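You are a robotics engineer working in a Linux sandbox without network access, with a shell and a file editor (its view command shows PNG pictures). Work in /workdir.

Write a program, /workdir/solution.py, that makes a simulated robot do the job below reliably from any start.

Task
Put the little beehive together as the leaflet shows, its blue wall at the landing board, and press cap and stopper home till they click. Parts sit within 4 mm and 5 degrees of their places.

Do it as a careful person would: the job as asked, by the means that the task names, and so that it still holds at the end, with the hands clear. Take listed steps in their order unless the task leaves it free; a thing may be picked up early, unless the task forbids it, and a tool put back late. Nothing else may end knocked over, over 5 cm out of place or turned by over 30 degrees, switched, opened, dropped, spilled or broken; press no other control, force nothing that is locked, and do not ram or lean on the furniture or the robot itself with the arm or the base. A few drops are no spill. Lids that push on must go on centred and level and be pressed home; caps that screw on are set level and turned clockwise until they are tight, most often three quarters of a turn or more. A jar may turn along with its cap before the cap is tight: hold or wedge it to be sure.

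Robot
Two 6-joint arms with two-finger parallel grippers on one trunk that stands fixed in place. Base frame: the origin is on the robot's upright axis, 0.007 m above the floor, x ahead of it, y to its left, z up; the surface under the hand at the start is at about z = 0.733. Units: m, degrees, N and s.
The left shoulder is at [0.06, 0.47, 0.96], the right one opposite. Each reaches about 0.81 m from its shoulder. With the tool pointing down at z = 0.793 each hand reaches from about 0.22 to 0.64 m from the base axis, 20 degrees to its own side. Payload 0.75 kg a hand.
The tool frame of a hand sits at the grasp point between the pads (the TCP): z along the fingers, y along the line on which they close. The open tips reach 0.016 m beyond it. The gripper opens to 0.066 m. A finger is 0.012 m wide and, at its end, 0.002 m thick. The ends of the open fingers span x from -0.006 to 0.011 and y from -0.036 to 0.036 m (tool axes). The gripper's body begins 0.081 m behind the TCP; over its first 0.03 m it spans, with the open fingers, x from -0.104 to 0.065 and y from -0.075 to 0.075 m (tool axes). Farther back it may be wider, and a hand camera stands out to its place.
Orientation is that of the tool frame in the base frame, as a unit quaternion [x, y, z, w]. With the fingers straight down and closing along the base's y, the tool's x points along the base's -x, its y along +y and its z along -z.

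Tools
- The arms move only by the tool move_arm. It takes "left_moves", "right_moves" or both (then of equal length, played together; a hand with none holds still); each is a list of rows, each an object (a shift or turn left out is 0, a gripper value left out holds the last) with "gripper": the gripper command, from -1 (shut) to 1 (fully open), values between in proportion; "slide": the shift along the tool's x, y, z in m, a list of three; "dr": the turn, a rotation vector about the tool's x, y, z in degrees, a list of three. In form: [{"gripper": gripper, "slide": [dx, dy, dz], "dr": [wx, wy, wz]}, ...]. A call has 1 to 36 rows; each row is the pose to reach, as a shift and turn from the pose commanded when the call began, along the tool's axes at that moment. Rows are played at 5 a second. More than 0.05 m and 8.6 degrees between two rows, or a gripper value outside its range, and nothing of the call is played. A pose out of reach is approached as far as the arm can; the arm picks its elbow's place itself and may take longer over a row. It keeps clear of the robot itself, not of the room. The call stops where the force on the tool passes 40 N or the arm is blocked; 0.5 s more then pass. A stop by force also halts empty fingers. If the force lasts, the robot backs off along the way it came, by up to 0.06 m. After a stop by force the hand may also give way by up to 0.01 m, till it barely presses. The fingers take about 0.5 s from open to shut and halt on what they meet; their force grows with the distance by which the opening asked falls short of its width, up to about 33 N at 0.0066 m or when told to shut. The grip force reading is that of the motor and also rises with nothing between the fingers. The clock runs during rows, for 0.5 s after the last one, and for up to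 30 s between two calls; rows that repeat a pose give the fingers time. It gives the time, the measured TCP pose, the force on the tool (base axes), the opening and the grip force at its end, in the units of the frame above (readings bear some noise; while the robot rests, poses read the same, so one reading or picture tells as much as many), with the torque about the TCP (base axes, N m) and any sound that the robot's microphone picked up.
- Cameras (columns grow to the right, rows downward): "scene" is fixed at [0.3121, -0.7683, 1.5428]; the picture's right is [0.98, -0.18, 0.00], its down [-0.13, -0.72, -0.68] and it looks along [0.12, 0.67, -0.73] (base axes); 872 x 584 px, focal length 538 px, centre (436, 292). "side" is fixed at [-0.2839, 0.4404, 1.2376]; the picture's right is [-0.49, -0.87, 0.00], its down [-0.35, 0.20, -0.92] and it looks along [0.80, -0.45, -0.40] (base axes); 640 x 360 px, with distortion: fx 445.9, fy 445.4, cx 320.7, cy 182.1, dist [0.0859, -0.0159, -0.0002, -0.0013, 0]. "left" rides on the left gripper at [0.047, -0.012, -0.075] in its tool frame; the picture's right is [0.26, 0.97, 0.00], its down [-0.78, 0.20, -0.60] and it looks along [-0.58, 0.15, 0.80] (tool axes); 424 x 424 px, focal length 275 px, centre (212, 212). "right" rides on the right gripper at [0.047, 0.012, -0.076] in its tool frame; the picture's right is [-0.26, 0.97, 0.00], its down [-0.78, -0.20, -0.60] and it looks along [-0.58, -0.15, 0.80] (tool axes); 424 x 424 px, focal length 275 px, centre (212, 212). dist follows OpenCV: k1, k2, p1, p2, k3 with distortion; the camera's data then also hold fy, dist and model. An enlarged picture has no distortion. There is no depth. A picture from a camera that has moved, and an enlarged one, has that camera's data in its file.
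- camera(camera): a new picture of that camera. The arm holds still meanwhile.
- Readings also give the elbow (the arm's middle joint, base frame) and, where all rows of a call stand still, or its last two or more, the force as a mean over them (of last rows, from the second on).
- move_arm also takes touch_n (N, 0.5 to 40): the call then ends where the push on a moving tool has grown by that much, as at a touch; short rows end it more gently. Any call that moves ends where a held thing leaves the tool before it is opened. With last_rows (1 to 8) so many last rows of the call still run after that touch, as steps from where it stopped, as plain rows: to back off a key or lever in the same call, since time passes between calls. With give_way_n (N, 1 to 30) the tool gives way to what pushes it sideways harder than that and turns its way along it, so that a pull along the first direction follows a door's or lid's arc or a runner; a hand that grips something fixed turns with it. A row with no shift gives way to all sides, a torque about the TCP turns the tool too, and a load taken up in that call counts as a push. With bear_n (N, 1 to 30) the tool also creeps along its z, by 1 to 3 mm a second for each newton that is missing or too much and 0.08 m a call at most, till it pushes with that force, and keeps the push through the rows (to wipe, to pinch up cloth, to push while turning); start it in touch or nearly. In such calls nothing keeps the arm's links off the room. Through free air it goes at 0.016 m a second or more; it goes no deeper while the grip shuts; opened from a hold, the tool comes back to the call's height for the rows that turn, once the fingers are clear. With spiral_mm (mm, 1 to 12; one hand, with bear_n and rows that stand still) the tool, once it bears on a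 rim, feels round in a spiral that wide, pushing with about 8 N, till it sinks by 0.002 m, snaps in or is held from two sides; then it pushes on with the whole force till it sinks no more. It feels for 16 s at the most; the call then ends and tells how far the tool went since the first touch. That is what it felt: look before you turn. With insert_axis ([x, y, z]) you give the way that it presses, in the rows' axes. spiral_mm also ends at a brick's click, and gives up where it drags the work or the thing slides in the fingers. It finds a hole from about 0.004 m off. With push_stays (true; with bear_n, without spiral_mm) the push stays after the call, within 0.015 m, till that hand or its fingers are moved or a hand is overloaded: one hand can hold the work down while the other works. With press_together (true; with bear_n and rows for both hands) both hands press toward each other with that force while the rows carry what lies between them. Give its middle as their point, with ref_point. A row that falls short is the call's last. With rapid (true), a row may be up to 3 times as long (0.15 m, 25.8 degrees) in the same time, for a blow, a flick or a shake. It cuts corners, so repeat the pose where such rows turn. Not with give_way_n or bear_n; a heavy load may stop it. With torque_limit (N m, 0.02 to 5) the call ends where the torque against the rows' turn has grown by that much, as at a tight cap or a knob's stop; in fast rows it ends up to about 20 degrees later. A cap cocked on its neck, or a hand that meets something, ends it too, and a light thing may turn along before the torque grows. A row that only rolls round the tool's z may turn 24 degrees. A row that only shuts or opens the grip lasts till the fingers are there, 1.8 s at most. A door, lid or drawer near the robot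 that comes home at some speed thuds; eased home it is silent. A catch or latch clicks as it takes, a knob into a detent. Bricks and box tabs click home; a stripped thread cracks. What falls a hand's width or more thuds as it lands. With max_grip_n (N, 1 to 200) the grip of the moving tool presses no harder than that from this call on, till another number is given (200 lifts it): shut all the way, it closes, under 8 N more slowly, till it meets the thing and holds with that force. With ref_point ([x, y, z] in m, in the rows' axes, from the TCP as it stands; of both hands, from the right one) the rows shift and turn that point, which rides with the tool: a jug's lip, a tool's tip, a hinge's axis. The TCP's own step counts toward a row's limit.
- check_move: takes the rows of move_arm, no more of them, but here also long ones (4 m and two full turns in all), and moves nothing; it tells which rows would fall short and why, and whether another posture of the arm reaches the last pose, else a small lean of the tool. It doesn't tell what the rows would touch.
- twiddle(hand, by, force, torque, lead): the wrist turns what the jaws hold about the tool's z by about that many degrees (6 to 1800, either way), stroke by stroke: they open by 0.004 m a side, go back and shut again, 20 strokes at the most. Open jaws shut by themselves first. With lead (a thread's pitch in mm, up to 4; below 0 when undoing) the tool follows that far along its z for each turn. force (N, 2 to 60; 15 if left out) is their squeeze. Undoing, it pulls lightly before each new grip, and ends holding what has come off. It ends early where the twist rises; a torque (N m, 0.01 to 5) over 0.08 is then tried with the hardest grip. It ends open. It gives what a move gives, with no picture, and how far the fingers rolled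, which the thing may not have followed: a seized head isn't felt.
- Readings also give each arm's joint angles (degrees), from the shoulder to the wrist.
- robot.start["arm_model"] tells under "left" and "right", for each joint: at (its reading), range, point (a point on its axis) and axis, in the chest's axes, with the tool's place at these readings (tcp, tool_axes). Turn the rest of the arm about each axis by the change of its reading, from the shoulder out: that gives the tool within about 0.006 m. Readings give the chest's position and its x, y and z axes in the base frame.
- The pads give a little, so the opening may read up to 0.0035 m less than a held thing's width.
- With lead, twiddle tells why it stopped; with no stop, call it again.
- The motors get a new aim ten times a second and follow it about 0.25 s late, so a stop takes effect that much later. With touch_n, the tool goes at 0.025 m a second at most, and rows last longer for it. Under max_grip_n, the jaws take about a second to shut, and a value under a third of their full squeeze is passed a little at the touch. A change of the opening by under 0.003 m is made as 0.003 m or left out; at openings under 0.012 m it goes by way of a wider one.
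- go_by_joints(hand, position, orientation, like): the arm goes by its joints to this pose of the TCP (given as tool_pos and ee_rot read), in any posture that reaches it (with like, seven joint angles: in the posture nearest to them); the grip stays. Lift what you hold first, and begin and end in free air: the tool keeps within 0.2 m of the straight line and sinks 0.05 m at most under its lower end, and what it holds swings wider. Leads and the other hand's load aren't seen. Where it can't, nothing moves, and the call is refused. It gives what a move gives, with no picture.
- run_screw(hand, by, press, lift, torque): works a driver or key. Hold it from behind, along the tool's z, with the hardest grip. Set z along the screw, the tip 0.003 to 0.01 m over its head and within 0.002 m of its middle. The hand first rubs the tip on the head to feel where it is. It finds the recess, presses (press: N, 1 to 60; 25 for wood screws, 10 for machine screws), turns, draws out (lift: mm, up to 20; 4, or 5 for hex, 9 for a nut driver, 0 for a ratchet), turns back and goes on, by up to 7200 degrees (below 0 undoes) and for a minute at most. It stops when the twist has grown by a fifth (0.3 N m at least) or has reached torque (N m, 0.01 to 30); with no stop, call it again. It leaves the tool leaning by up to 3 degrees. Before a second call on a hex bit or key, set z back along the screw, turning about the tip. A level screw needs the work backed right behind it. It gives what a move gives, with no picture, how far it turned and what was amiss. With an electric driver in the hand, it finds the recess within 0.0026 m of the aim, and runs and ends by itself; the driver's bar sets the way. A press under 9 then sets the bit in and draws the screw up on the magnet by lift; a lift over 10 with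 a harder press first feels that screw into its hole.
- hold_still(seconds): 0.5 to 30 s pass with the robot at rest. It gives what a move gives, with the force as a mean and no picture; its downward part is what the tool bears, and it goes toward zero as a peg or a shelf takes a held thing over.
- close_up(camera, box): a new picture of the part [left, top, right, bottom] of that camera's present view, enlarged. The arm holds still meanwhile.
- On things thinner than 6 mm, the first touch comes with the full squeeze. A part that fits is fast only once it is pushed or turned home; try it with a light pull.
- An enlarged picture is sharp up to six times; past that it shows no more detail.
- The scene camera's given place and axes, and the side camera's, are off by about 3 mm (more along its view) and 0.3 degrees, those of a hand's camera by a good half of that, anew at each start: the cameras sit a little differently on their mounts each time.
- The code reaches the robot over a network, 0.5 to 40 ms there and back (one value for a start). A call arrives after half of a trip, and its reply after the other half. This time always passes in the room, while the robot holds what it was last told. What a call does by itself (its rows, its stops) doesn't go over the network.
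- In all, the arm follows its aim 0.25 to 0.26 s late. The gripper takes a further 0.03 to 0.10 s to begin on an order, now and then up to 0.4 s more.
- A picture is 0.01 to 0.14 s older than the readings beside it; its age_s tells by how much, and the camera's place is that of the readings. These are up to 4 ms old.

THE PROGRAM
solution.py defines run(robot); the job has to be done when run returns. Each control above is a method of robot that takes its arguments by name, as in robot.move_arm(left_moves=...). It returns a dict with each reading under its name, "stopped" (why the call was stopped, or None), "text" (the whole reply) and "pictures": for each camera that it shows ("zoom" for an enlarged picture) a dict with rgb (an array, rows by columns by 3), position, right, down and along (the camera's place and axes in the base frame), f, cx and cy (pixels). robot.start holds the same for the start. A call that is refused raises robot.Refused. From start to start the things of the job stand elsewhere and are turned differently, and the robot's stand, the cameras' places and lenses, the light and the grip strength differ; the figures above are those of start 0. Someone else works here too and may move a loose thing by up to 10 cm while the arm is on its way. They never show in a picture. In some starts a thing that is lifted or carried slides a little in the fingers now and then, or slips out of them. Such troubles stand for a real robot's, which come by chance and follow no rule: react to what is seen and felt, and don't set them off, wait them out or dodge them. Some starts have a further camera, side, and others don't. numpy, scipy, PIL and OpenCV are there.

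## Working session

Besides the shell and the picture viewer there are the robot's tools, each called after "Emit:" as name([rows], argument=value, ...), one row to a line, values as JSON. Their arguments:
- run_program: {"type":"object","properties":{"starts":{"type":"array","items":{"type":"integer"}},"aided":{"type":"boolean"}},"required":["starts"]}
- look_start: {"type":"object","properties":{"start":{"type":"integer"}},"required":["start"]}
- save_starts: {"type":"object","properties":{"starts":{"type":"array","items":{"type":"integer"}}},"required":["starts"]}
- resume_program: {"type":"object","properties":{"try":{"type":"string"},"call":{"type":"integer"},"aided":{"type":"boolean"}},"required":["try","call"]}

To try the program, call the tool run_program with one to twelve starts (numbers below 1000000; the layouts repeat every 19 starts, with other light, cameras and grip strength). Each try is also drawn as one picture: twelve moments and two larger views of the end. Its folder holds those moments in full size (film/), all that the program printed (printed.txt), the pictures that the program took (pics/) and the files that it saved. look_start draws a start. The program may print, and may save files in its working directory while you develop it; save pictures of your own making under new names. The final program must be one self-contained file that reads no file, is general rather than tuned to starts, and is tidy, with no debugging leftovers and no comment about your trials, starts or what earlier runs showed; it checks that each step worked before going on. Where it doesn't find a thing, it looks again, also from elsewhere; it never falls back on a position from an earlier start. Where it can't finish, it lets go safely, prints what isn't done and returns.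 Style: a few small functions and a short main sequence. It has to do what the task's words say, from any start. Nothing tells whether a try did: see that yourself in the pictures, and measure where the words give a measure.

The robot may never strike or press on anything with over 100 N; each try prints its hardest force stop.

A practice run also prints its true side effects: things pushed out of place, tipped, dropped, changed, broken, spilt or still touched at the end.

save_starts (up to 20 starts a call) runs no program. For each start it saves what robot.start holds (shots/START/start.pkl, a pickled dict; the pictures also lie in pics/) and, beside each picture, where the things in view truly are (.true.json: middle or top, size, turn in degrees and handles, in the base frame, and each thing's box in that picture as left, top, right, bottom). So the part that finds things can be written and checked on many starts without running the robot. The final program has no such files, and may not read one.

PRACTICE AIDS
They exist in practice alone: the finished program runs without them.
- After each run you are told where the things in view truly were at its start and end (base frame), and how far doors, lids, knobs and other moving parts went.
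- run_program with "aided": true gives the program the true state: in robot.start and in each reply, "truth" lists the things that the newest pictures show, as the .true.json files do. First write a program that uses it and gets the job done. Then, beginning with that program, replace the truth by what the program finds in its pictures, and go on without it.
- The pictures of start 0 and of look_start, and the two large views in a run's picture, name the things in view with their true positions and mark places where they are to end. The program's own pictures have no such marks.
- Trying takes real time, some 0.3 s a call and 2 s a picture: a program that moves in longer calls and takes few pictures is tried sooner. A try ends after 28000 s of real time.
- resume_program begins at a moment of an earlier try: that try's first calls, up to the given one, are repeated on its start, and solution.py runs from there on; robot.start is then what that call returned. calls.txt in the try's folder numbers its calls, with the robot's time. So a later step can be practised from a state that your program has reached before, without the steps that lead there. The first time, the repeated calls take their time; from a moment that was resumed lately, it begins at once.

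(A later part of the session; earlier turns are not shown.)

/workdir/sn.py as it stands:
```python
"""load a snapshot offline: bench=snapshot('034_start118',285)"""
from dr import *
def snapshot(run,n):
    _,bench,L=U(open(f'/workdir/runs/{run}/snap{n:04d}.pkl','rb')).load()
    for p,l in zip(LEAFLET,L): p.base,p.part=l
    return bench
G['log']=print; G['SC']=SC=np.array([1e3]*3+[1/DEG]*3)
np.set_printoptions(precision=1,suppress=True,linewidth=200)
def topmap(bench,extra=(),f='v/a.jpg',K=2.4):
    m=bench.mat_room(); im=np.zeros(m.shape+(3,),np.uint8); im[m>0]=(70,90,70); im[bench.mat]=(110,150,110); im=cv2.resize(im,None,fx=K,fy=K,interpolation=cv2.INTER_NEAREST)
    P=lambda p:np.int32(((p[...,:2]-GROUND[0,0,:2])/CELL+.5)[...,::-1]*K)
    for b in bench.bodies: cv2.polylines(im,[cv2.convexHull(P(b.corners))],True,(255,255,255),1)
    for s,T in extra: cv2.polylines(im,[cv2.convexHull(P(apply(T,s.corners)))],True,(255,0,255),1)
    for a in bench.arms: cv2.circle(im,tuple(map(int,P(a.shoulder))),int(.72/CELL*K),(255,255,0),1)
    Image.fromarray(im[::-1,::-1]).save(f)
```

View /workdir/runs/079_start217/film.png

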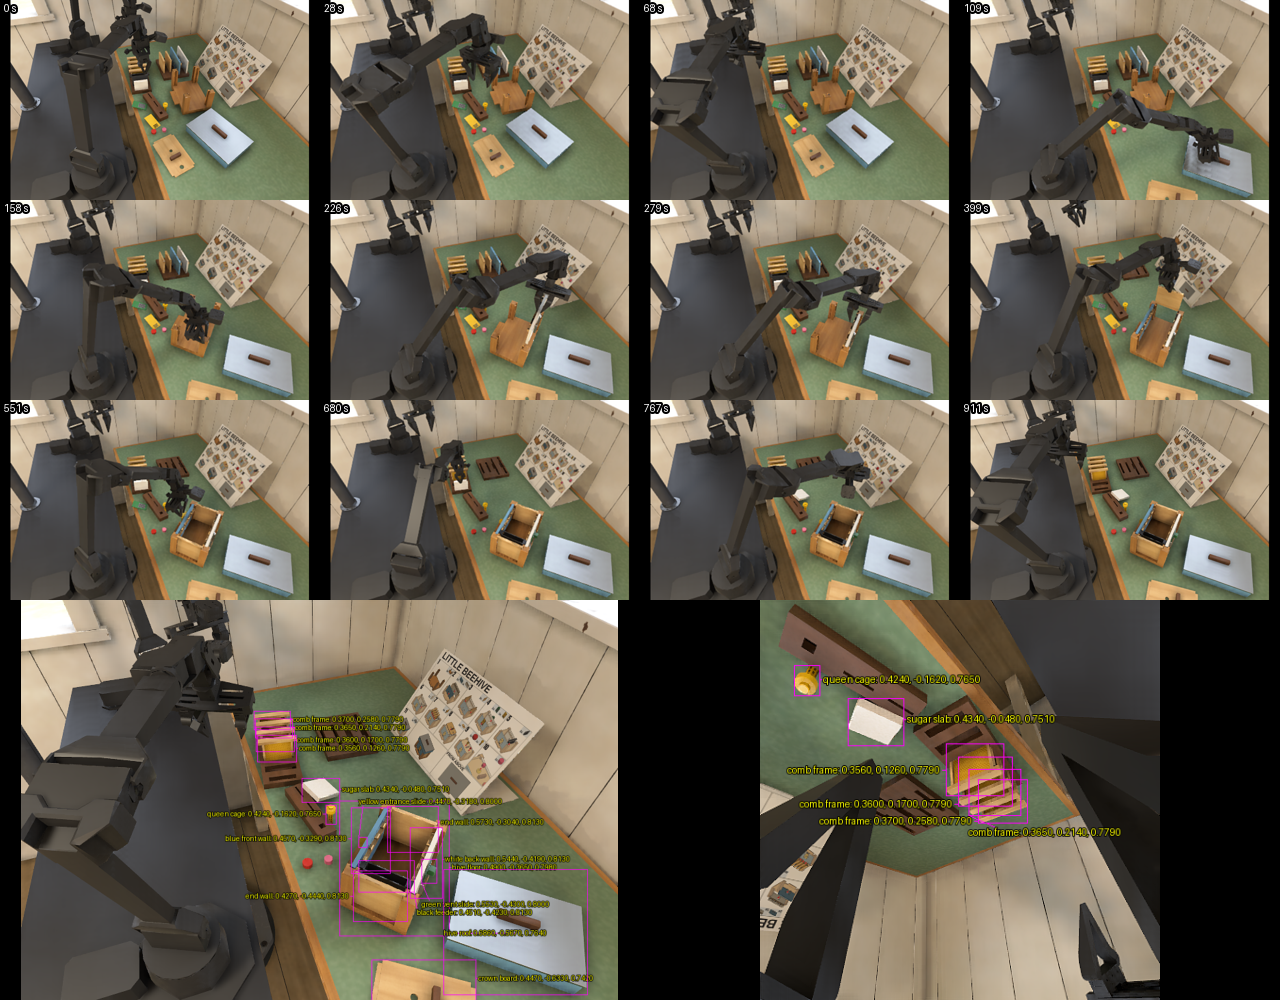

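```bash
cd /workdir; ls exp; grep -il corner exp/*.py; cat exp/scoop.py; cat sl.py
```

```text
col2.py
collect.py
corner.py
devkit.py
drag.py
drops.py
flat.py
fric.py
go.py
obl.py
obl2.py
parktest.py
rk.py
scoop.py
show.py
sing.py
sk.py
sv.py
tip.py
exp/col2.py
exp/corner.py
exp/obl.py
exp/scoop.py
exp/show.py
_print=print
def print(*a): log('PRINT',*a); _print(str(a[0])[:90])
_wrap('touch_top',lambda b,a,p,t,*r:(p.name,t[:,2])); _wrap('recover',lambda b:())
def grab(bench,part):
    if part not in bench.bodies: raise Trouble('lost')
    if part.base in bench.arms: return
    snap(bench,'GRAB'); bring_part(bench,part); confirm(bench,part,scale=3)
    picks={a:pick_costs(bench,a,part) for a in bench.arms}; arm=min(bench.arms,key=lambda a:picks[a][0].min()); c,l=picks[arm]
    if not np.isfinite(c.min()): bench.urgency*=2; raise Trouble('no grasp')
    bench.urgency=1
    park(bench,bench.other(arm)); take(bench,arm,part,c.argmin(),l[c.argmin()])
def tries(bench,f,*a):
    for k in range(3):
        try:
            if k: recover(bench)
            f(bench,*a); return True
        except (Trouble,bench.robot.Refused) as e: print(e)
def drop(bench,part,rng):
    arm=part.base; taken=np.any([footprint(b.shape,[b.T]) for b in bench.resting()],0); free=np.minimum(distances(taken),bench.mat_room()-10)
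    P=GROUND[(free>45)&(GROUND[...,0]>.27)]; P=P[rng.permutation(len(P))[:3000]]
    S=np.array([pose(p)@bench.table.T@shift(z=60)@turn('z',rng.uniform(0,360))@turn('x',rng.uniform(20,35)) for p in P])
    tools=S@turn('y',180)@shift(z=-part.shape.radius*1400)
    q=backward(arm.shoulder,tools); c=strain(q)-np.minimum(free[cells(P)],80)/8+rng.random(len(P))*2; k=np.argsort(c)[:60]; k=k[clearance(bench,arm,q[k])>.015][0]
    travel(bench,arm,tools[k]); arm.held=None; arm.grip(50); bench.lose(part); arm.glide(shift(z=30)@arm.T); park(bench,arm); take_stock(bench)

def plans_for(bench,part,lean,slide,gap):
    out=[]
    for R in QUARTER_TURNS:
        F=part.T@pose(part.shape.middle,R)
        if F[2,2]<.9: continue
        L,W,t=np.abs((part.shape.high-part.shape.low)@R)/MM
        foot=F@shift(-L/2,0,-t/2); A=90-lean-8
        al=np.r_[0,np.linspace(0,A,14)]; r=L-14*np.clip((al-20)/(A-20),0,1); x=6+slide*np.minimum(al,30)/30+L
        tips=np.c_[x-r*np.cos(al*DEG),0*al,r*np.sin(al*DEG)]; tips[0]=(-13,0,2); tips=apply(foot,tips*MM)
        poses=np.array([foot@shift(xx)@turn('y',a)@shift(-L)@inv(foot)@part.T for xx,a in zip(x,al)])
        if room(placed(poses,part.shape.balls),[TRUNK,*bench.resting(part)]).min()<2*MM or bench.mat_room()[cells(apply(poses[-1],part.shape.middle))]<45: continue
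        hands=np.array([pose(rotation=foot[:3,:3])@turn('y',180-lean)@shift(z=-abs(sway)/16)@turn('x',sway)@turn('z',90*s)@shift(y=(gap/2+1)*s)@shift(*-PINCH) for sway in range(-36,37,12) for s in (-1,1)])
        c,arm,hand=best_hand(bench,part,[tips[0]+30*MM*UP,tips[0],*tips[5::3],tips[-1]+35*MM*UP],hands,gap)
        ch=abs(R[2,0])>.5
        out.append((c+bench.random.random()*8+3*(not ch),arm,hand,inv(part.T)@foot,apply(inv(part.T),tips),inv(part.T)@poses,ch))
    return min([(np.inf,)]+out,key=first)
def truth_of(arm):
    r=PX.camera(camera=arm.side); tip=apply(arm.T,PINCH*MM); IMS[-1].append(cv2.resize(r['pictures'][arm.side]['rgb'],(200,200),interpolation=cv2.INTER_AREA))
    return [round((x['centre'][2]-LEVEL[0])*1e3) for x in r['truth'] if x['name'] in('end wall','sugar slab') and np.linalg.norm(x['centre']-tip)<.12 and x['tilt']>12]
_send=Arm.send; CH=[0]; IMS=[]; LEVEL=[0]; OUT=[]
def send(s,aims,gap=None):
    if not CH[0] or len(aims)<12: return _send(s,aims,gap)
    for k in range(0,len(aims),CH[0]):
        _send(s,aims[k:k+CH[0]]); OUT.extend(truth_of(s))
Arm.send=send
def trial(bench,part,rng):
    for _ in range(8):
        lean,slide=rng.choice([22,32,42,48]),rng.choice([15,35,55]); gap=56 if lean<30 else 44
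        p=plans_for(bench,part,lean,slide,gap)
        if np.isfinite(p[0]): break
    else:
        taken=np.any([footprint(b.shape,[b.T]) for b in bench.resting(part)],0); free=np.minimum(distances(taken),bench.mat_room())
        draw_along(bench,part,sorted([s for s in SHIFTS if np.isfinite(shifting_cost(bench,part,s))],key=lambda s:-free[cells(apply(s,part.middle))]+300*min(np.linalg.norm(apply(s,part.middle)-a.shoulder) for a in bench.arms))[:10]); return
    _,arm,hand,foot,tips,poses,ch=p; park(bench,bench.other(arm))
    at=lambda k,z=0:shift(z=z)@pose(apply(part.T,tips[k]))@hand
    travel(bench,arm,at(0,25),gap); confirm(bench,part,scale=2)
    arm.glide(at(0,20)); arm.glide(at(0),6,free=False); arm.settle(at(0),[inv(hand)[:3,3]],(3,3,1),4,free=False)
    CH[0]=int(rng.choice([4,99])); OUT.clear(); IMS.append([]); c=CH[0]
    try: arm.haul([at(k) for k in range(1,len(tips))],0.6*(part.T@foot)[:3,0],step=10)
    finally: CH[0]=0
    arm.grip(0); g=arm.gap; a=truth_of(arm); low=arm.T; g2=0
    if g>3:
        try: arm.glide(shift(z=25)@low,6,free=False)
        except Trouble as e: pass
        g2=arm.gap; a+=truth_of(arm); arm.glide(low,6,free=False)
    log('TRIAL',part.name,'lean',lean,'slide',slide,'chamfer',ch,'sway %.0f'%(np.arcsin(hand[:3,2]@(part.T@foot)[:3,1])/DEG),OUT,'shut %.1f %.1f'%(g,g2),a)
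    pickle.dump([np.hstack(i) for i in IMS if i],open('ims.pkl','wb'))
    arm.grip(gap); arm.glide(at(6),8,free=False); arm.glide(at(0,25),8,free=False)
    d=(part.T@foot)[:3,0]*MM
    look_after(bench,arm,part,[pose(d*k)@part.T for k in range(0,90,12)])
def run(robot):
    bench=begin(robot); survey(bench); rng=np.random.default_rng(int(abs(robot.start['left_tool_pos'][0])*1e4))
    LEVEL[0]=[x['centre'][2]-.0675 for x in robot.start['truth'] if x['name']=='hive floor'][0]
    try:
      for name in ('slab','end wall')[::1 if rng.random()<.5 else -1]:
        part=min(bench.named(name),key=lambda b:b.middle[0])
        if not tries(bench,grab,part): continue
        tries(bench,lambda b:drop(b,part,rng) if part.base else None); snap(bench,'FLAT')
        for n in range(9):
            if np.ptp(part.corners[:,2])<.02 and part in bench.bodies: tries(bench,trial,part,rng)
    except Exception: log('CRASH',traceback.format_exc()); snap(bench,'crash'); raise
"""offline: flat slab at random spots, ideal actions. python3 sl.py RUN:call ..."""
from sn import *
import time
G['log']=lambda *a:None
def fake_draw(bench,part,steps):
    hands = hand_attitudes(range(0, 51, 10), 20) @ shift(*-PINCH)
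    for step in steps:
        course = unit(step[:3, 3]); rim = 1 / np.abs(course @ part.T[:3, :3] / (part.shape.high - part.shape.middle)).max()
        for aside in np.outer((0, 0.5 * rim, 0.85 * rim), course):
            top = top_of(part, aside)
            if np.isfinite(best_hand(bench, part, (top + 30 * MM * UP, top, apply(step, top)), hands, 0)[0]):
                part.T=step@part.T; return True
def spots_for(b,p,rng,n):
    taken=np.any([footprint(x.shape,[x.T]) for x in b.resting(p)],0); free=np.minimum(distances(taken),b.mat_room()-10)
    a,c=b.named('frame rack')[0].T[:3,3],b.floor.middle; out=[]
    while len(out)<n:
        q=a+(c-a)*rng.uniform(-.1,1.1)+rng.normal(0,.07,3)*[1,1,0]; q[2]=b.table.T[2,3]
        T=pose(q)@turn('z',rng.uniform(0,360))@shift(z=7.6)@turn('y',90)@pose(-p.shape.middle)
        if free[cells(apply(T,p.shape.corners))].min()>1 and free[cells(q)]>38: out.append(T)
    return out
if __name__=='__main__':
  for a in sys.argv[1:]:
    run,n=a.split(':'); b=snapshot(run,int(n)); p=b.named('slab')[0]; p.base=None; rng=np.random.default_rng(1)
    for T in spots_for(b,p,rng,3):
        p.T=T; t=time.process_time(); out=[]; at=p.middle[:2]*1e3
        for k in range(5):
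            plan,step=choose_tipping(b,p)
            if not plan: out.append('NOPLAN'); break
            if not plan.far: p.T=plan.poses[-1]; out.append('tipped at %s, pick %.1f'%(plan.stop.name,least_pick_cost(b,p))); break
            if not fake_draw(b,p,[step]): out.append('NOHAND'); break
            out.append('draw %.0f'%(np.linalg.norm(step[:3,3])*1e3))
        print(run,at,out,'cpu %.0f'%(time.process_time()-t),flush=True)
```

```bash
cd /workdir && cmp solution.py old/final_079.py && echo same && wc solution.py && wc -l src/*
```

```text
same
  2884  19646 153458 solution.py
   189 src/a_geometry.py
   124 src/b_parts.py
   226 src/c_vision.py
   139 src/d_kinematics.py
   233 src/e_arm.py
   239 src/f_bench.py
    81 src/g_ways.py
   394 src/h_finding.py
   247 src/i_grasps.py
   296 src/j_handling.py
   475 src/k_dragging.py
   144 src/k_flat.py
    82 src/l_main.py
  2869 total
CTX16 start: next unused start 171, next run 048
pedestals added to TRUNK; parts under trunk drawn out before hive drag
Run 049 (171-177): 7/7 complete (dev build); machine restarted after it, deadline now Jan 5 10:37
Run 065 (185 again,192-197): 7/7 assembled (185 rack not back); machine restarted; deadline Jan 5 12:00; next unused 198
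Run 066 failed to run (simulator), 068 (198) ok; next unused 199
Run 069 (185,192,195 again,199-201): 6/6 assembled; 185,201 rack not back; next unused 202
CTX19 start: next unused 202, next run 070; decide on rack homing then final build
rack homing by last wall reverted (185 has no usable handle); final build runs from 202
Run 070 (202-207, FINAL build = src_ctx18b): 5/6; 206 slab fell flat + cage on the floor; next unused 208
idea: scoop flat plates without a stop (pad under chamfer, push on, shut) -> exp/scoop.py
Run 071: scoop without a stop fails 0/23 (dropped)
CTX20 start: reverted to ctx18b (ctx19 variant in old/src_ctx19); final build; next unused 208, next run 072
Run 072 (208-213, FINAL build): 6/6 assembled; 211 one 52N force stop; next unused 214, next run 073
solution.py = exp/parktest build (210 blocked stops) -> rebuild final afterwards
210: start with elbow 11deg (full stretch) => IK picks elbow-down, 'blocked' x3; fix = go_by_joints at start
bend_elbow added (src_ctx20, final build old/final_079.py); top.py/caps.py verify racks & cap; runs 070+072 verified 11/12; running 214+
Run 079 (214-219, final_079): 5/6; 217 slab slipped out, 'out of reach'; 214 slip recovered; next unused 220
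```

```bash
cd /workdir && export OMP_NUM_THREADS=1 OPENBLAS_NUM_THREADS=1 && cat top.py | head -60; cat caps.py
```

```text
"""top.py RUN:x,y,yaw,zwall ... : rectified first/last film frames, wall rack's true start outline (red) and fitted end pose (cyan)"""
import sys, json, glob, numpy as np, cv2
from PIL import Image
tiles=[]
for arg in sys.argv[1:]:
    run,v=arg.split(':'); x0,y0,yaw,zw=map(float,v.split(','))
    d=glob.glob(f'runs/{run}')[0]; cam=json.load(open(d+'/pics/000_scene.json'))
    x0+=.0192*np.sin(np.radians(yaw)); y0-=.0192*np.cos(np.radians(yaw))
    z=zw-0.0525-0.006+0.02
    R=np.array([cam[k] for k in('right','down','along')]); p=np.array(cam['position'])
    s=0.0015
    X,Y=np.mgrid[x0+0.17:x0-0.42:-s, y0+0.3:y0-0.42:-s]
    P=(np.stack([X,Y,X*0+z],-1)-p)@R.T
    u=cam['cx']+cam['f']*P[...,0]/P[...,2]; w=cam['cy']+cam['f']*P[...,1]/P[...,2]
    F=sorted(glob.glob(d+'/film/*.png')); row=[]
    px=lambda q:np.c_[(y0+0.3-q[:,1])/s,(x0+0.17-q[:,0])/s]
    def rect(x,y,a):
        c,n=np.cos(np.radians(a)),np.sin(np.radians(a))
        return px(np.array([[-1,-1],[1,-1],[1,1],[-1,1]])*[.1052,.0842]@np.array([[c,n],[-n,c]])+[x,y])
    for f in (F[0],F[-1]):
        im=np.array(Image.open(f).convert('RGB')); H,W=im.shape[:2]; k=min(W/(2*cam['cx']),H/(2*cam['cy']))
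        t=cv2.remap(im,np.float32((u-cam['cx'])*k+W/2-.5),np.float32((w-cam['cy'])*k+H/2-.5),cv2.INTER_CUBIC)
        if f==F[-1]:
            L=np.log(t.astype(np.float32)+10); brown=np.float32((L[...,0]-L[...,1]>0.17)&(t[...,0]<135))*2-1
            best=(-9e9,)
            for a in range(-60,61,2):
                m=np.zeros((221,221),np.float32); r=rect(x0,y0,yaw+a); cv2.fillConvexPoly(m,np.int32(np.rint(r-r.mean(0)+110)),1)
                sc=cv2.filter2D(brown,-1,m,borderType=cv2.BORDER_CONSTANT); sc[np.hypot(X-x0,Y-y0)>0.15]=-9e9
                i=np.unravel_index(sc.argmax(),sc.shape); best=max(best,(sc[i]/m.sum(),X[i],Y[i],a))
            print(run,'fit %.2f shift %.0f mm turn %d'%(best[0],1e3*np.hypot(best[1]-x0,best[2]-y0),best[3]))
        t=np.uint8(np.clip(t*1.5,0,255))
        cv2.polylines(t,[np.int32(rect(x0,y0,yaw))],True,(255,0,0),1)
        if f==F[-1]: cv2.polylines(t,[np.int32(rect(best[1],best[2],yaw+best[3]))],True,(0,255,255),1)
        cv2.putText(t,run[-3:],(5,20),0,0.6,(255,255,0),2); cv2.line(t,(5,35),(5+int(.05/s),35),(255,255,0),2); row.append(t[:392,:478])
    tiles.append(np.hstack(row))
while len(tiles)%2: tiles.append(tiles[0]*0)
Image.fromarray(np.vstack([np.hstack(tiles[i:i+2]) for i in range(0,len(tiles),2)])).save('v/a.jpg',quality=88)
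"""caps.py RUN... : the last close views of cap and stopper"""
import sys,glob,numpy as np,cv2,re
from PIL import Image
tiles=[]
for run in sys.argv[1:]:
    P=sorted(glob.glob(f'runs/{run}/pics/*_zoom.png'),key=lambda p:-int(re.findall(r'(\d+)_zoom',p)[0]))[:400]
    for p in P:
        im=Image.open(p)
        if im.size[0]<im.size[1]*1.2: continue
        im=np.array(im.convert('RGB')); L=np.log(im[::3,::3].astype(np.float32)+10); a,b=L[...,0]-L[...,1],L[...,2]-L[...,1]
        if ((a>.35)&(b>0.0)).mean()>0.003 and ((a>.15)&(b<-.25)).mean()>.3: break
    t=cv2.resize(np.array(Image.open(p).convert('RGB')),(480,322)); cv2.putText(t,run[-3:]+' '+p.split('/')[-1],(5,20),0,.6,(255,255,0),2); tiles.append(t)
while len(tiles)%3: tiles.append(tiles[0]*0)
Image.fromarray(np.vstack([np.hstack(tiles[i:i+3]) for i in range(0,len(tiles),3)])).save('v/a.jpg',quality=88)
```

```bash
cd /workdir && export OMP_NUM_THREADS=1 OPENBLAS_NUM_THREADS=1 && python3 top.py 079_start214:.617,.118,-118,.794 079_start215:.649,.095,-121,.791 079_start216:.604,.178,-82,.794 079_start218:.621,.024,-109,.797 079_start219:.632,.101,-100,.798 && cp v/a.jpg v/b.jpg && python3 caps.py 079_start214 079_start215 079_start216 079_start218 079_start219 072_start210
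```

```text
079_start214 fit 0.61 shift 21 mm turn -18
079_start215 fit 0.90 shift 36 mm turn -18
079_start216 fit 1.00 shift 2 mm turn -2
079_start218 fit 0.88 shift 16 mm turn -4
079_start219 fit 0.17 shift 150 mm turn -52
```

```bash
cd /workdir && cat src/k_flat.py src/l_main.py; for s in 214 215 216 217 218 219; do echo "== $s"; cat runs/079_start$s/printed.txt | tail -8; done
```

```text
# ---------------------------------------------------------------- parts that the fingers cannot get round

SHIFTS = [shift(*turn("z", angle)[:3, 0] * length) for length in (25, 45, 70, 110) for angle in range(0, 360, 18)]


def shifting_cost(bench, part, step, start=np.eye(4)):
    """The cost of shifting a part over the mat; infinite where something is in the way."""
    way, whole = np.array([start @ part.T, *line(start @ part.T, step @ part.T, 5, 5)]), part.shape.balls
    core = whole if part.name in HEFT else (whole + 3 * np.r_[part.shape.middle, 0]) / 4  # a light part finds its way round corners
    spares = [room(placed(way, balls), bench.resting(part), 5 * MM) / MM for balls in (whole, core)]
    rubbed, blocked = [spare[0] - spare.min() for spare in spares]
    free = blocked < 1 and bench.mat_room()[cells(apply(way[-1], part.shape.middle))] > 15
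    return 10 * np.linalg.norm(step[:3, 3]) + rubbed / 4 if free else np.inf


def clearing_steps(bench, part):
    """The shifts over the mat after which a part is much easier to pick up, the best ones first."""
    found = [(cost + later_pick_cost(bench, Body(part.name, part.shape, step @ part.T), bench.floor.T), step)
             for step in SHIFTS if np.isfinite(cost := shifting_cost(bench, part, step))]
    worth = least_pick_cost(bench, part) - PULL_COST / bench.urgency
    return [step for cost, step in sorted(found, key=first)[:10] if cost < worth]


def best_hand(bench, part, points, hands, gap):
    """The cost, the arm and the best of some tool poses, given about the point of touch, for passing these points."""
    tools = np.array([pose(point) @ hands for point in points])
    costs = np.array([tightness(bench, arm, part, tools, np.full(len(hands), gap)) for arm in bench.arms])
    costs += 12 * (1 + hands[:, 2, 2]) + bench.random.random(len(hands))
    return costs.min(), bench.arms[costs.min(1).argmin()], hands[costs.min(0).argmin()]


def look_after(bench, arm, part, guesses):
    """Takes the fingers off a part that they have shoved, and looks where it has got to."""
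    part.T = guesses[0]
    arm.glide(shift(z=30) @ arm.T, 6)
    for _ in outlooks_on(bench, [part.middle]):
        locate(bench, part, guesses)


def draw_along(bench, part, steps):
    """Presses on a flat part and draws it over the mat by the first of these steps that a hand can make; tells whether it did."""
    hands = hand_attitudes(range(0, 51, 10), 20) @ shift(*-PINCH)
    for step in steps:
        course = unit(step[:3, 3])
        rim = 1 / np.abs(course @ part.T[:3, :3] / (part.shape.high - part.shape.middle)).max()
        for aside in np.outer((max(part.shape.radius - 0.1, 0), 0.5 * rim, 0.85 * rim), course):
            top = top_of(part, aside)
            cost, arm, hand = best_hand(bench, part, (top + 30 * MM * UP, top, apply(step, top)), hands, 0)
            if np.isfinite(cost):
                park(bench, bench.other(arm))
                touch_top(bench, arm, part, hand[:3, :3], aside)
                arm.haul([step @ arm.T], (7 + 3.5 * HEFT.get(part.name, 0)) * (0.3 * course - UP))
                turned = pivots(apply(arm.T, PINCH * MM), (0, -12, 12, -25, 25)) @ step @ part.T
                look_after(bench, arm, part, [*turned, *line(step @ part.T, part.T, 12, 5)])
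                return True
    return False


def sides_of(shape):
    """Frames along the foot of a shape's four sides, each with its x pointing inward."""
    for side in ways(4, pose(shape.middle * [1, 1, 0])):
        depth, width = np.abs((shape.high - shape.middle) @ side[:3, :2]) / MM
        yield from (side @ shift(-depth, along) for along in np.linspace(40 - width, width - 40, 5))


class Tipping:
    """How a plate that lies flat is pushed against the side of a heavy thing by the pad of one finger, and stood up there."""

    ANGLES = (0, 0, 0, *range(0, 91, 5))
    LEAD = np.interp(ANGLES, (0, 30, 55, 90), (2, 12, 12, 6)) * MM  # of the finger, as the stop may give way

    def __init__(self, part, stop, side):
        self.part, self.stop, self.side, foot = part, stop, side, stop.T @ side
        squared = pose(rotation=max(QUARTER_TURNS, key=lambda R: np.vdot(foot[:3, :3] @ R, part.T[:3, :3])))
        length, width, thickness = np.abs(apply(squared, part.shape.high - part.shape.low)) / MM
        self.skew, (ahead, aside, _) = apart(part.T, foot @ squared)[1], apply(inv(foot), part.middle) / MM
        missing = -np.array([ahead + length / 2 + 9 + 0.6 * self.skew, aside, 0]) * MM
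        self.far = np.linalg.norm(missing) > 22 * MM or ahead + length / 2 > 4
        self.step = pose(foot[:3, :3] @ missing * self.far)
        hinges = np.array([foot @ shift(-thickness * np.sin(angle * DEG), aside * (not self.far)) @ turn("y", angle) for angle in self.ANGLES])
        self.poses = hinges @ shift(-length / 2, 0, thickness / 2) @ squared @ pose(-part.shape.middle)
        rim = shift(-length, (self.skew > 12) * np.sign(offset(foot @ squared, part.T)[5]) * width / 3)  # the lagging end, if askew
        self.rims = [pose(lead * foot[:3, 0]) for lead in self.LEAD] @ hinges @ rim  # where the finger is, pushing along x
        self.behind = apply(part.T @ inv(self.poses[0]) @ self.rims[0], (-13 * MM, 0, 0))
        self.behind[2] = foot[2, 3] + 2 * MM

    def hand(self, bench):
        hands = [pose(rotation=self.rims[0, :3, :3]) @ turn("z", yaw) @ turn("y", 180 - lean) @ turn("x", sway) @ turn("z", 90 * s)
                 @ shift(y=29 * s) @ shift(*-PINCH)
                 for yaw, lean, sway, s in itertools.product((-12, 0, 12), (18, 24), (-12, 0, 12), (-1, 1))]
        start, tips = apply(self.step, self.behind), self.rims[9::3, :3, 3] - 7 * MM * UP
        return best_hand(bench, self.part, [start + 30 * MM * UP, start, *tips, tips[-1] + 35 * MM * UP], np.array(hands), 56)

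    def cost(self, bench):
        if room(placed(self.poses[3::3], self.part.shape.balls), [TRUNK, *bench.resting(self.part, self.stop)]).min() < 3 * MM:
            return np.inf
        upright = Body(self.part.name, self.part.shape, self.poses[-1])
        return self.far + (self.skew / 20) ** 2 + self.hand(bench)[0] + later_pick_cost(bench, upright, bench.floor.T)


def choose_tipping(bench, part):
    """The best place to stand a plate up, and the next shift on the way there."""
    plans = [Tipping(part, stop, side) for stop in bench.resting() if stop.name.endswith(("rack", "roof")) for side in sides_of(stop.shape)]
    change = np.random.default_rng(bench.urgency).uniform(0, 4 * np.log(bench.urgency), len(plans))  # after a failure, another place
    plans = [(cost, plan) for cost, plan in zip([plan.cost(bench) for plan in plans] + change, plans) if np.isfinite(cost)]
    routes = [(cost + shifting_cost(bench, part, plan.step), plan, plan.step) for cost, plan in plans]
    if all(route[0] > 15 for route in routes):
        routes += [(cost + 2 + leg + shifting_cost(bench, part, plan.step, via), plan, via)
                   for via in SHIFTS[40::2] if np.isfinite(leg := shifting_cost(bench, part, via)) for cost, plan in plans if plan.far]
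    return min([(np.inf, None, None), *routes], key=first)[1:]


def stand_up(bench, part):
    """Takes the next step toward standing a plate on its edge: draws it near, squares it, or tips it up; tells whether it did."""
    plan, step = choose_tipping(bench, part)
    if not plan or plan.far:
        return bool(plan) and draw_along(bench, part, [step])
    _, arm, hand = plan.hand(bench)
    park(bench, bench.other(arm))
    travel(bench, arm, pose(plan.behind + 25 * MM * UP) @ hand, 56)
    confirm(bench, part, scale=2)
    plan = Tipping(part, plan.stop, plan.side)
    if not plan.far:
        arm.glide(pose(plan.behind + 20 * MM * UP) @ hand)
        arm.glide(pose(plan.behind) @ hand, 6, free=False)
        arm.settle(pose(plan.behind) @ hand, [inv(hand)[:3, 3]], (3, 3, 1), 4, free=False)
        rims = plan.rims[:4] if plan.skew > 12 else plan.rims
        arm.haul([pose(tip) @ hand for tip in rims[:, :3, 3]], 2.5 * rims[:, :3, 0], step=10)
        look_after(bench, arm, part, [plan.poses[len(rims) - 1], *line(part.T, plan.poses[0], 8, 6)])
        log('   TIPPED', len(rims), plan.stop.name, offset(plan.poses[len(rims) - 1], part.T) * SC, 'lean', hand[:3, 2] @ rims[0, :3, :3], 'x', hand[:3, 0] @ rims[0, :3, :3])
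    return True


def bring_part(bench, part):
    """Gets a part to where it can be picked up."""
    ground = part.base or part
    for _ in range(5):
        if ground not in bench.arms and ground.name in ("wall rack", "roof"):
            bring(bench, picking_goal(bench, ground, bench.floor.T))
        if part.base or least_pick_cost(bench, part) * bench.urgency < 8:
            break
        flat_plate = part.name in ("end wall", "slab") and np.ptp(part.corners[:, 2]) < 60 * MM
        if not (stand_up(bench, part) if flat_plate else draw_along(bench, part, clearing_steps(bench, part))):
            break
# ---------------------------------------------------------------- the job

def free_hand(bench, arm):
    """After a mishap: finds out whether a hand still has its part, and gets it clear of things."""
    part = arm.held
    if part:
        arm.grip(0)
        if arm.clicked:
            part.base = bench.floor
        if arm.gap > 0.8 and part.base is arm:
            lift_clear(bench, arm, 96)
            return locate(bench, part, swings(arm, arm.hold))
        arm.held = None
        if part.base is arm:
            bench.lose(part)
    if arm.shut or clearance(bench, arm, backward(arm.shoulder, arm.T[None]))[0] < 15 * MM:
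        let_go(bench, arm, part)
    if arm.T[2, 3] < bench.table.T[2, 3] + 0.18:
        lift_clear(bench, arm, 96)


def recover(bench):
    for arm in sorted(bench.arms, key=lambda arm: arm.held is not None):
        free_hand(bench, arm)
    take_stock(bench)


def persist(bench, step, *arguments):
    """Does a step, and after each mishap sorts things out and tries it again; tells whether it got done."""
    for attempt in range(12):
        bench.wary = attempt < 8
        try:
            if attempt:
                recover(bench)
            step(bench, *arguments)
            return True
        except Exception as trouble:
            print(trouble)
    return False


def empty_hands(bench, wanted=None):
    """Puts down what the hands hold, but for the wanted part."""
    for arm in bench.arms:
        if arm.held not in (None, wanted) and not set_aside(bench, arm.held, footprint(HIVE, [bench.floor.T]), bench.floor.T):
            raise Trouble(f"there is no room for the {arm.held.name}")


def fill(bench, place):
    """Gets a part of the right kind into a place of the hive."""
    spare = [part for part in bench.named(place.name) if all(part is not other.part for other in LEAFLET)]
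    if not spare:
        raise Trouble(f"the {place.name} is not to be seen")
    place.base = bench.floor
    part = max(spare, key=lambda part: (part.base is place.base, part.base in bench.arms, not part.base, part.middle[0]))
    if not place.holds(part) or place.clicks and not any(arm.clicked for arm in bench.arms):
        empty_hands(bench, part)
        for body in bench.loose():
            face_arms(bench, body)
        bring_hive(bench, part, place)
        bring_part(bench, part)
        set_in(bench, fetch(bench, part, place), place)
    place.part, part.base, bench.urgency = part, place.base, 1
    for arm in bench.arms:
        arm.clicked = False


def stand_back(bench):
    for arm in bench.arms:
        park(bench, arm)


def run(robot):
    bench = Bench(robot)
    if persist(bench, survey):
        for place in LEAFLET:
            if not persist(bench, fill, place):
                break
    for step in (empty_hands, put_rack_back, stand_back):
        persist(bench, step)
    missing = [place.name for place in LEAFLET if not place.part]
    print("Not fitted: " + ", ".join(missing) if missing else "The hive is put together.")
== 214
stopped in row 7 (left hand): the held thing left the tool; the commanded pose is now the measured one
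the fingers do not get round the feeder
The hive is put together.
== 215
the fingers missed the yellow slide
The hive is put together.
== 216
the fingers do not get round the cage
The hive is put together.
== 217
the slab is out of reach
the slab is out of reach
the slab is out of reach
the slab is out of reach
the slab is out of reach
the slab is out of reach
the slab is out of reach
Not fitted: slab, frame, frame, frame, frame, crown board, cage, stopper, cap, roof
== 218
The hive is put together.
== 219
the fingers do not get round the end wall
The hive is put together.
```

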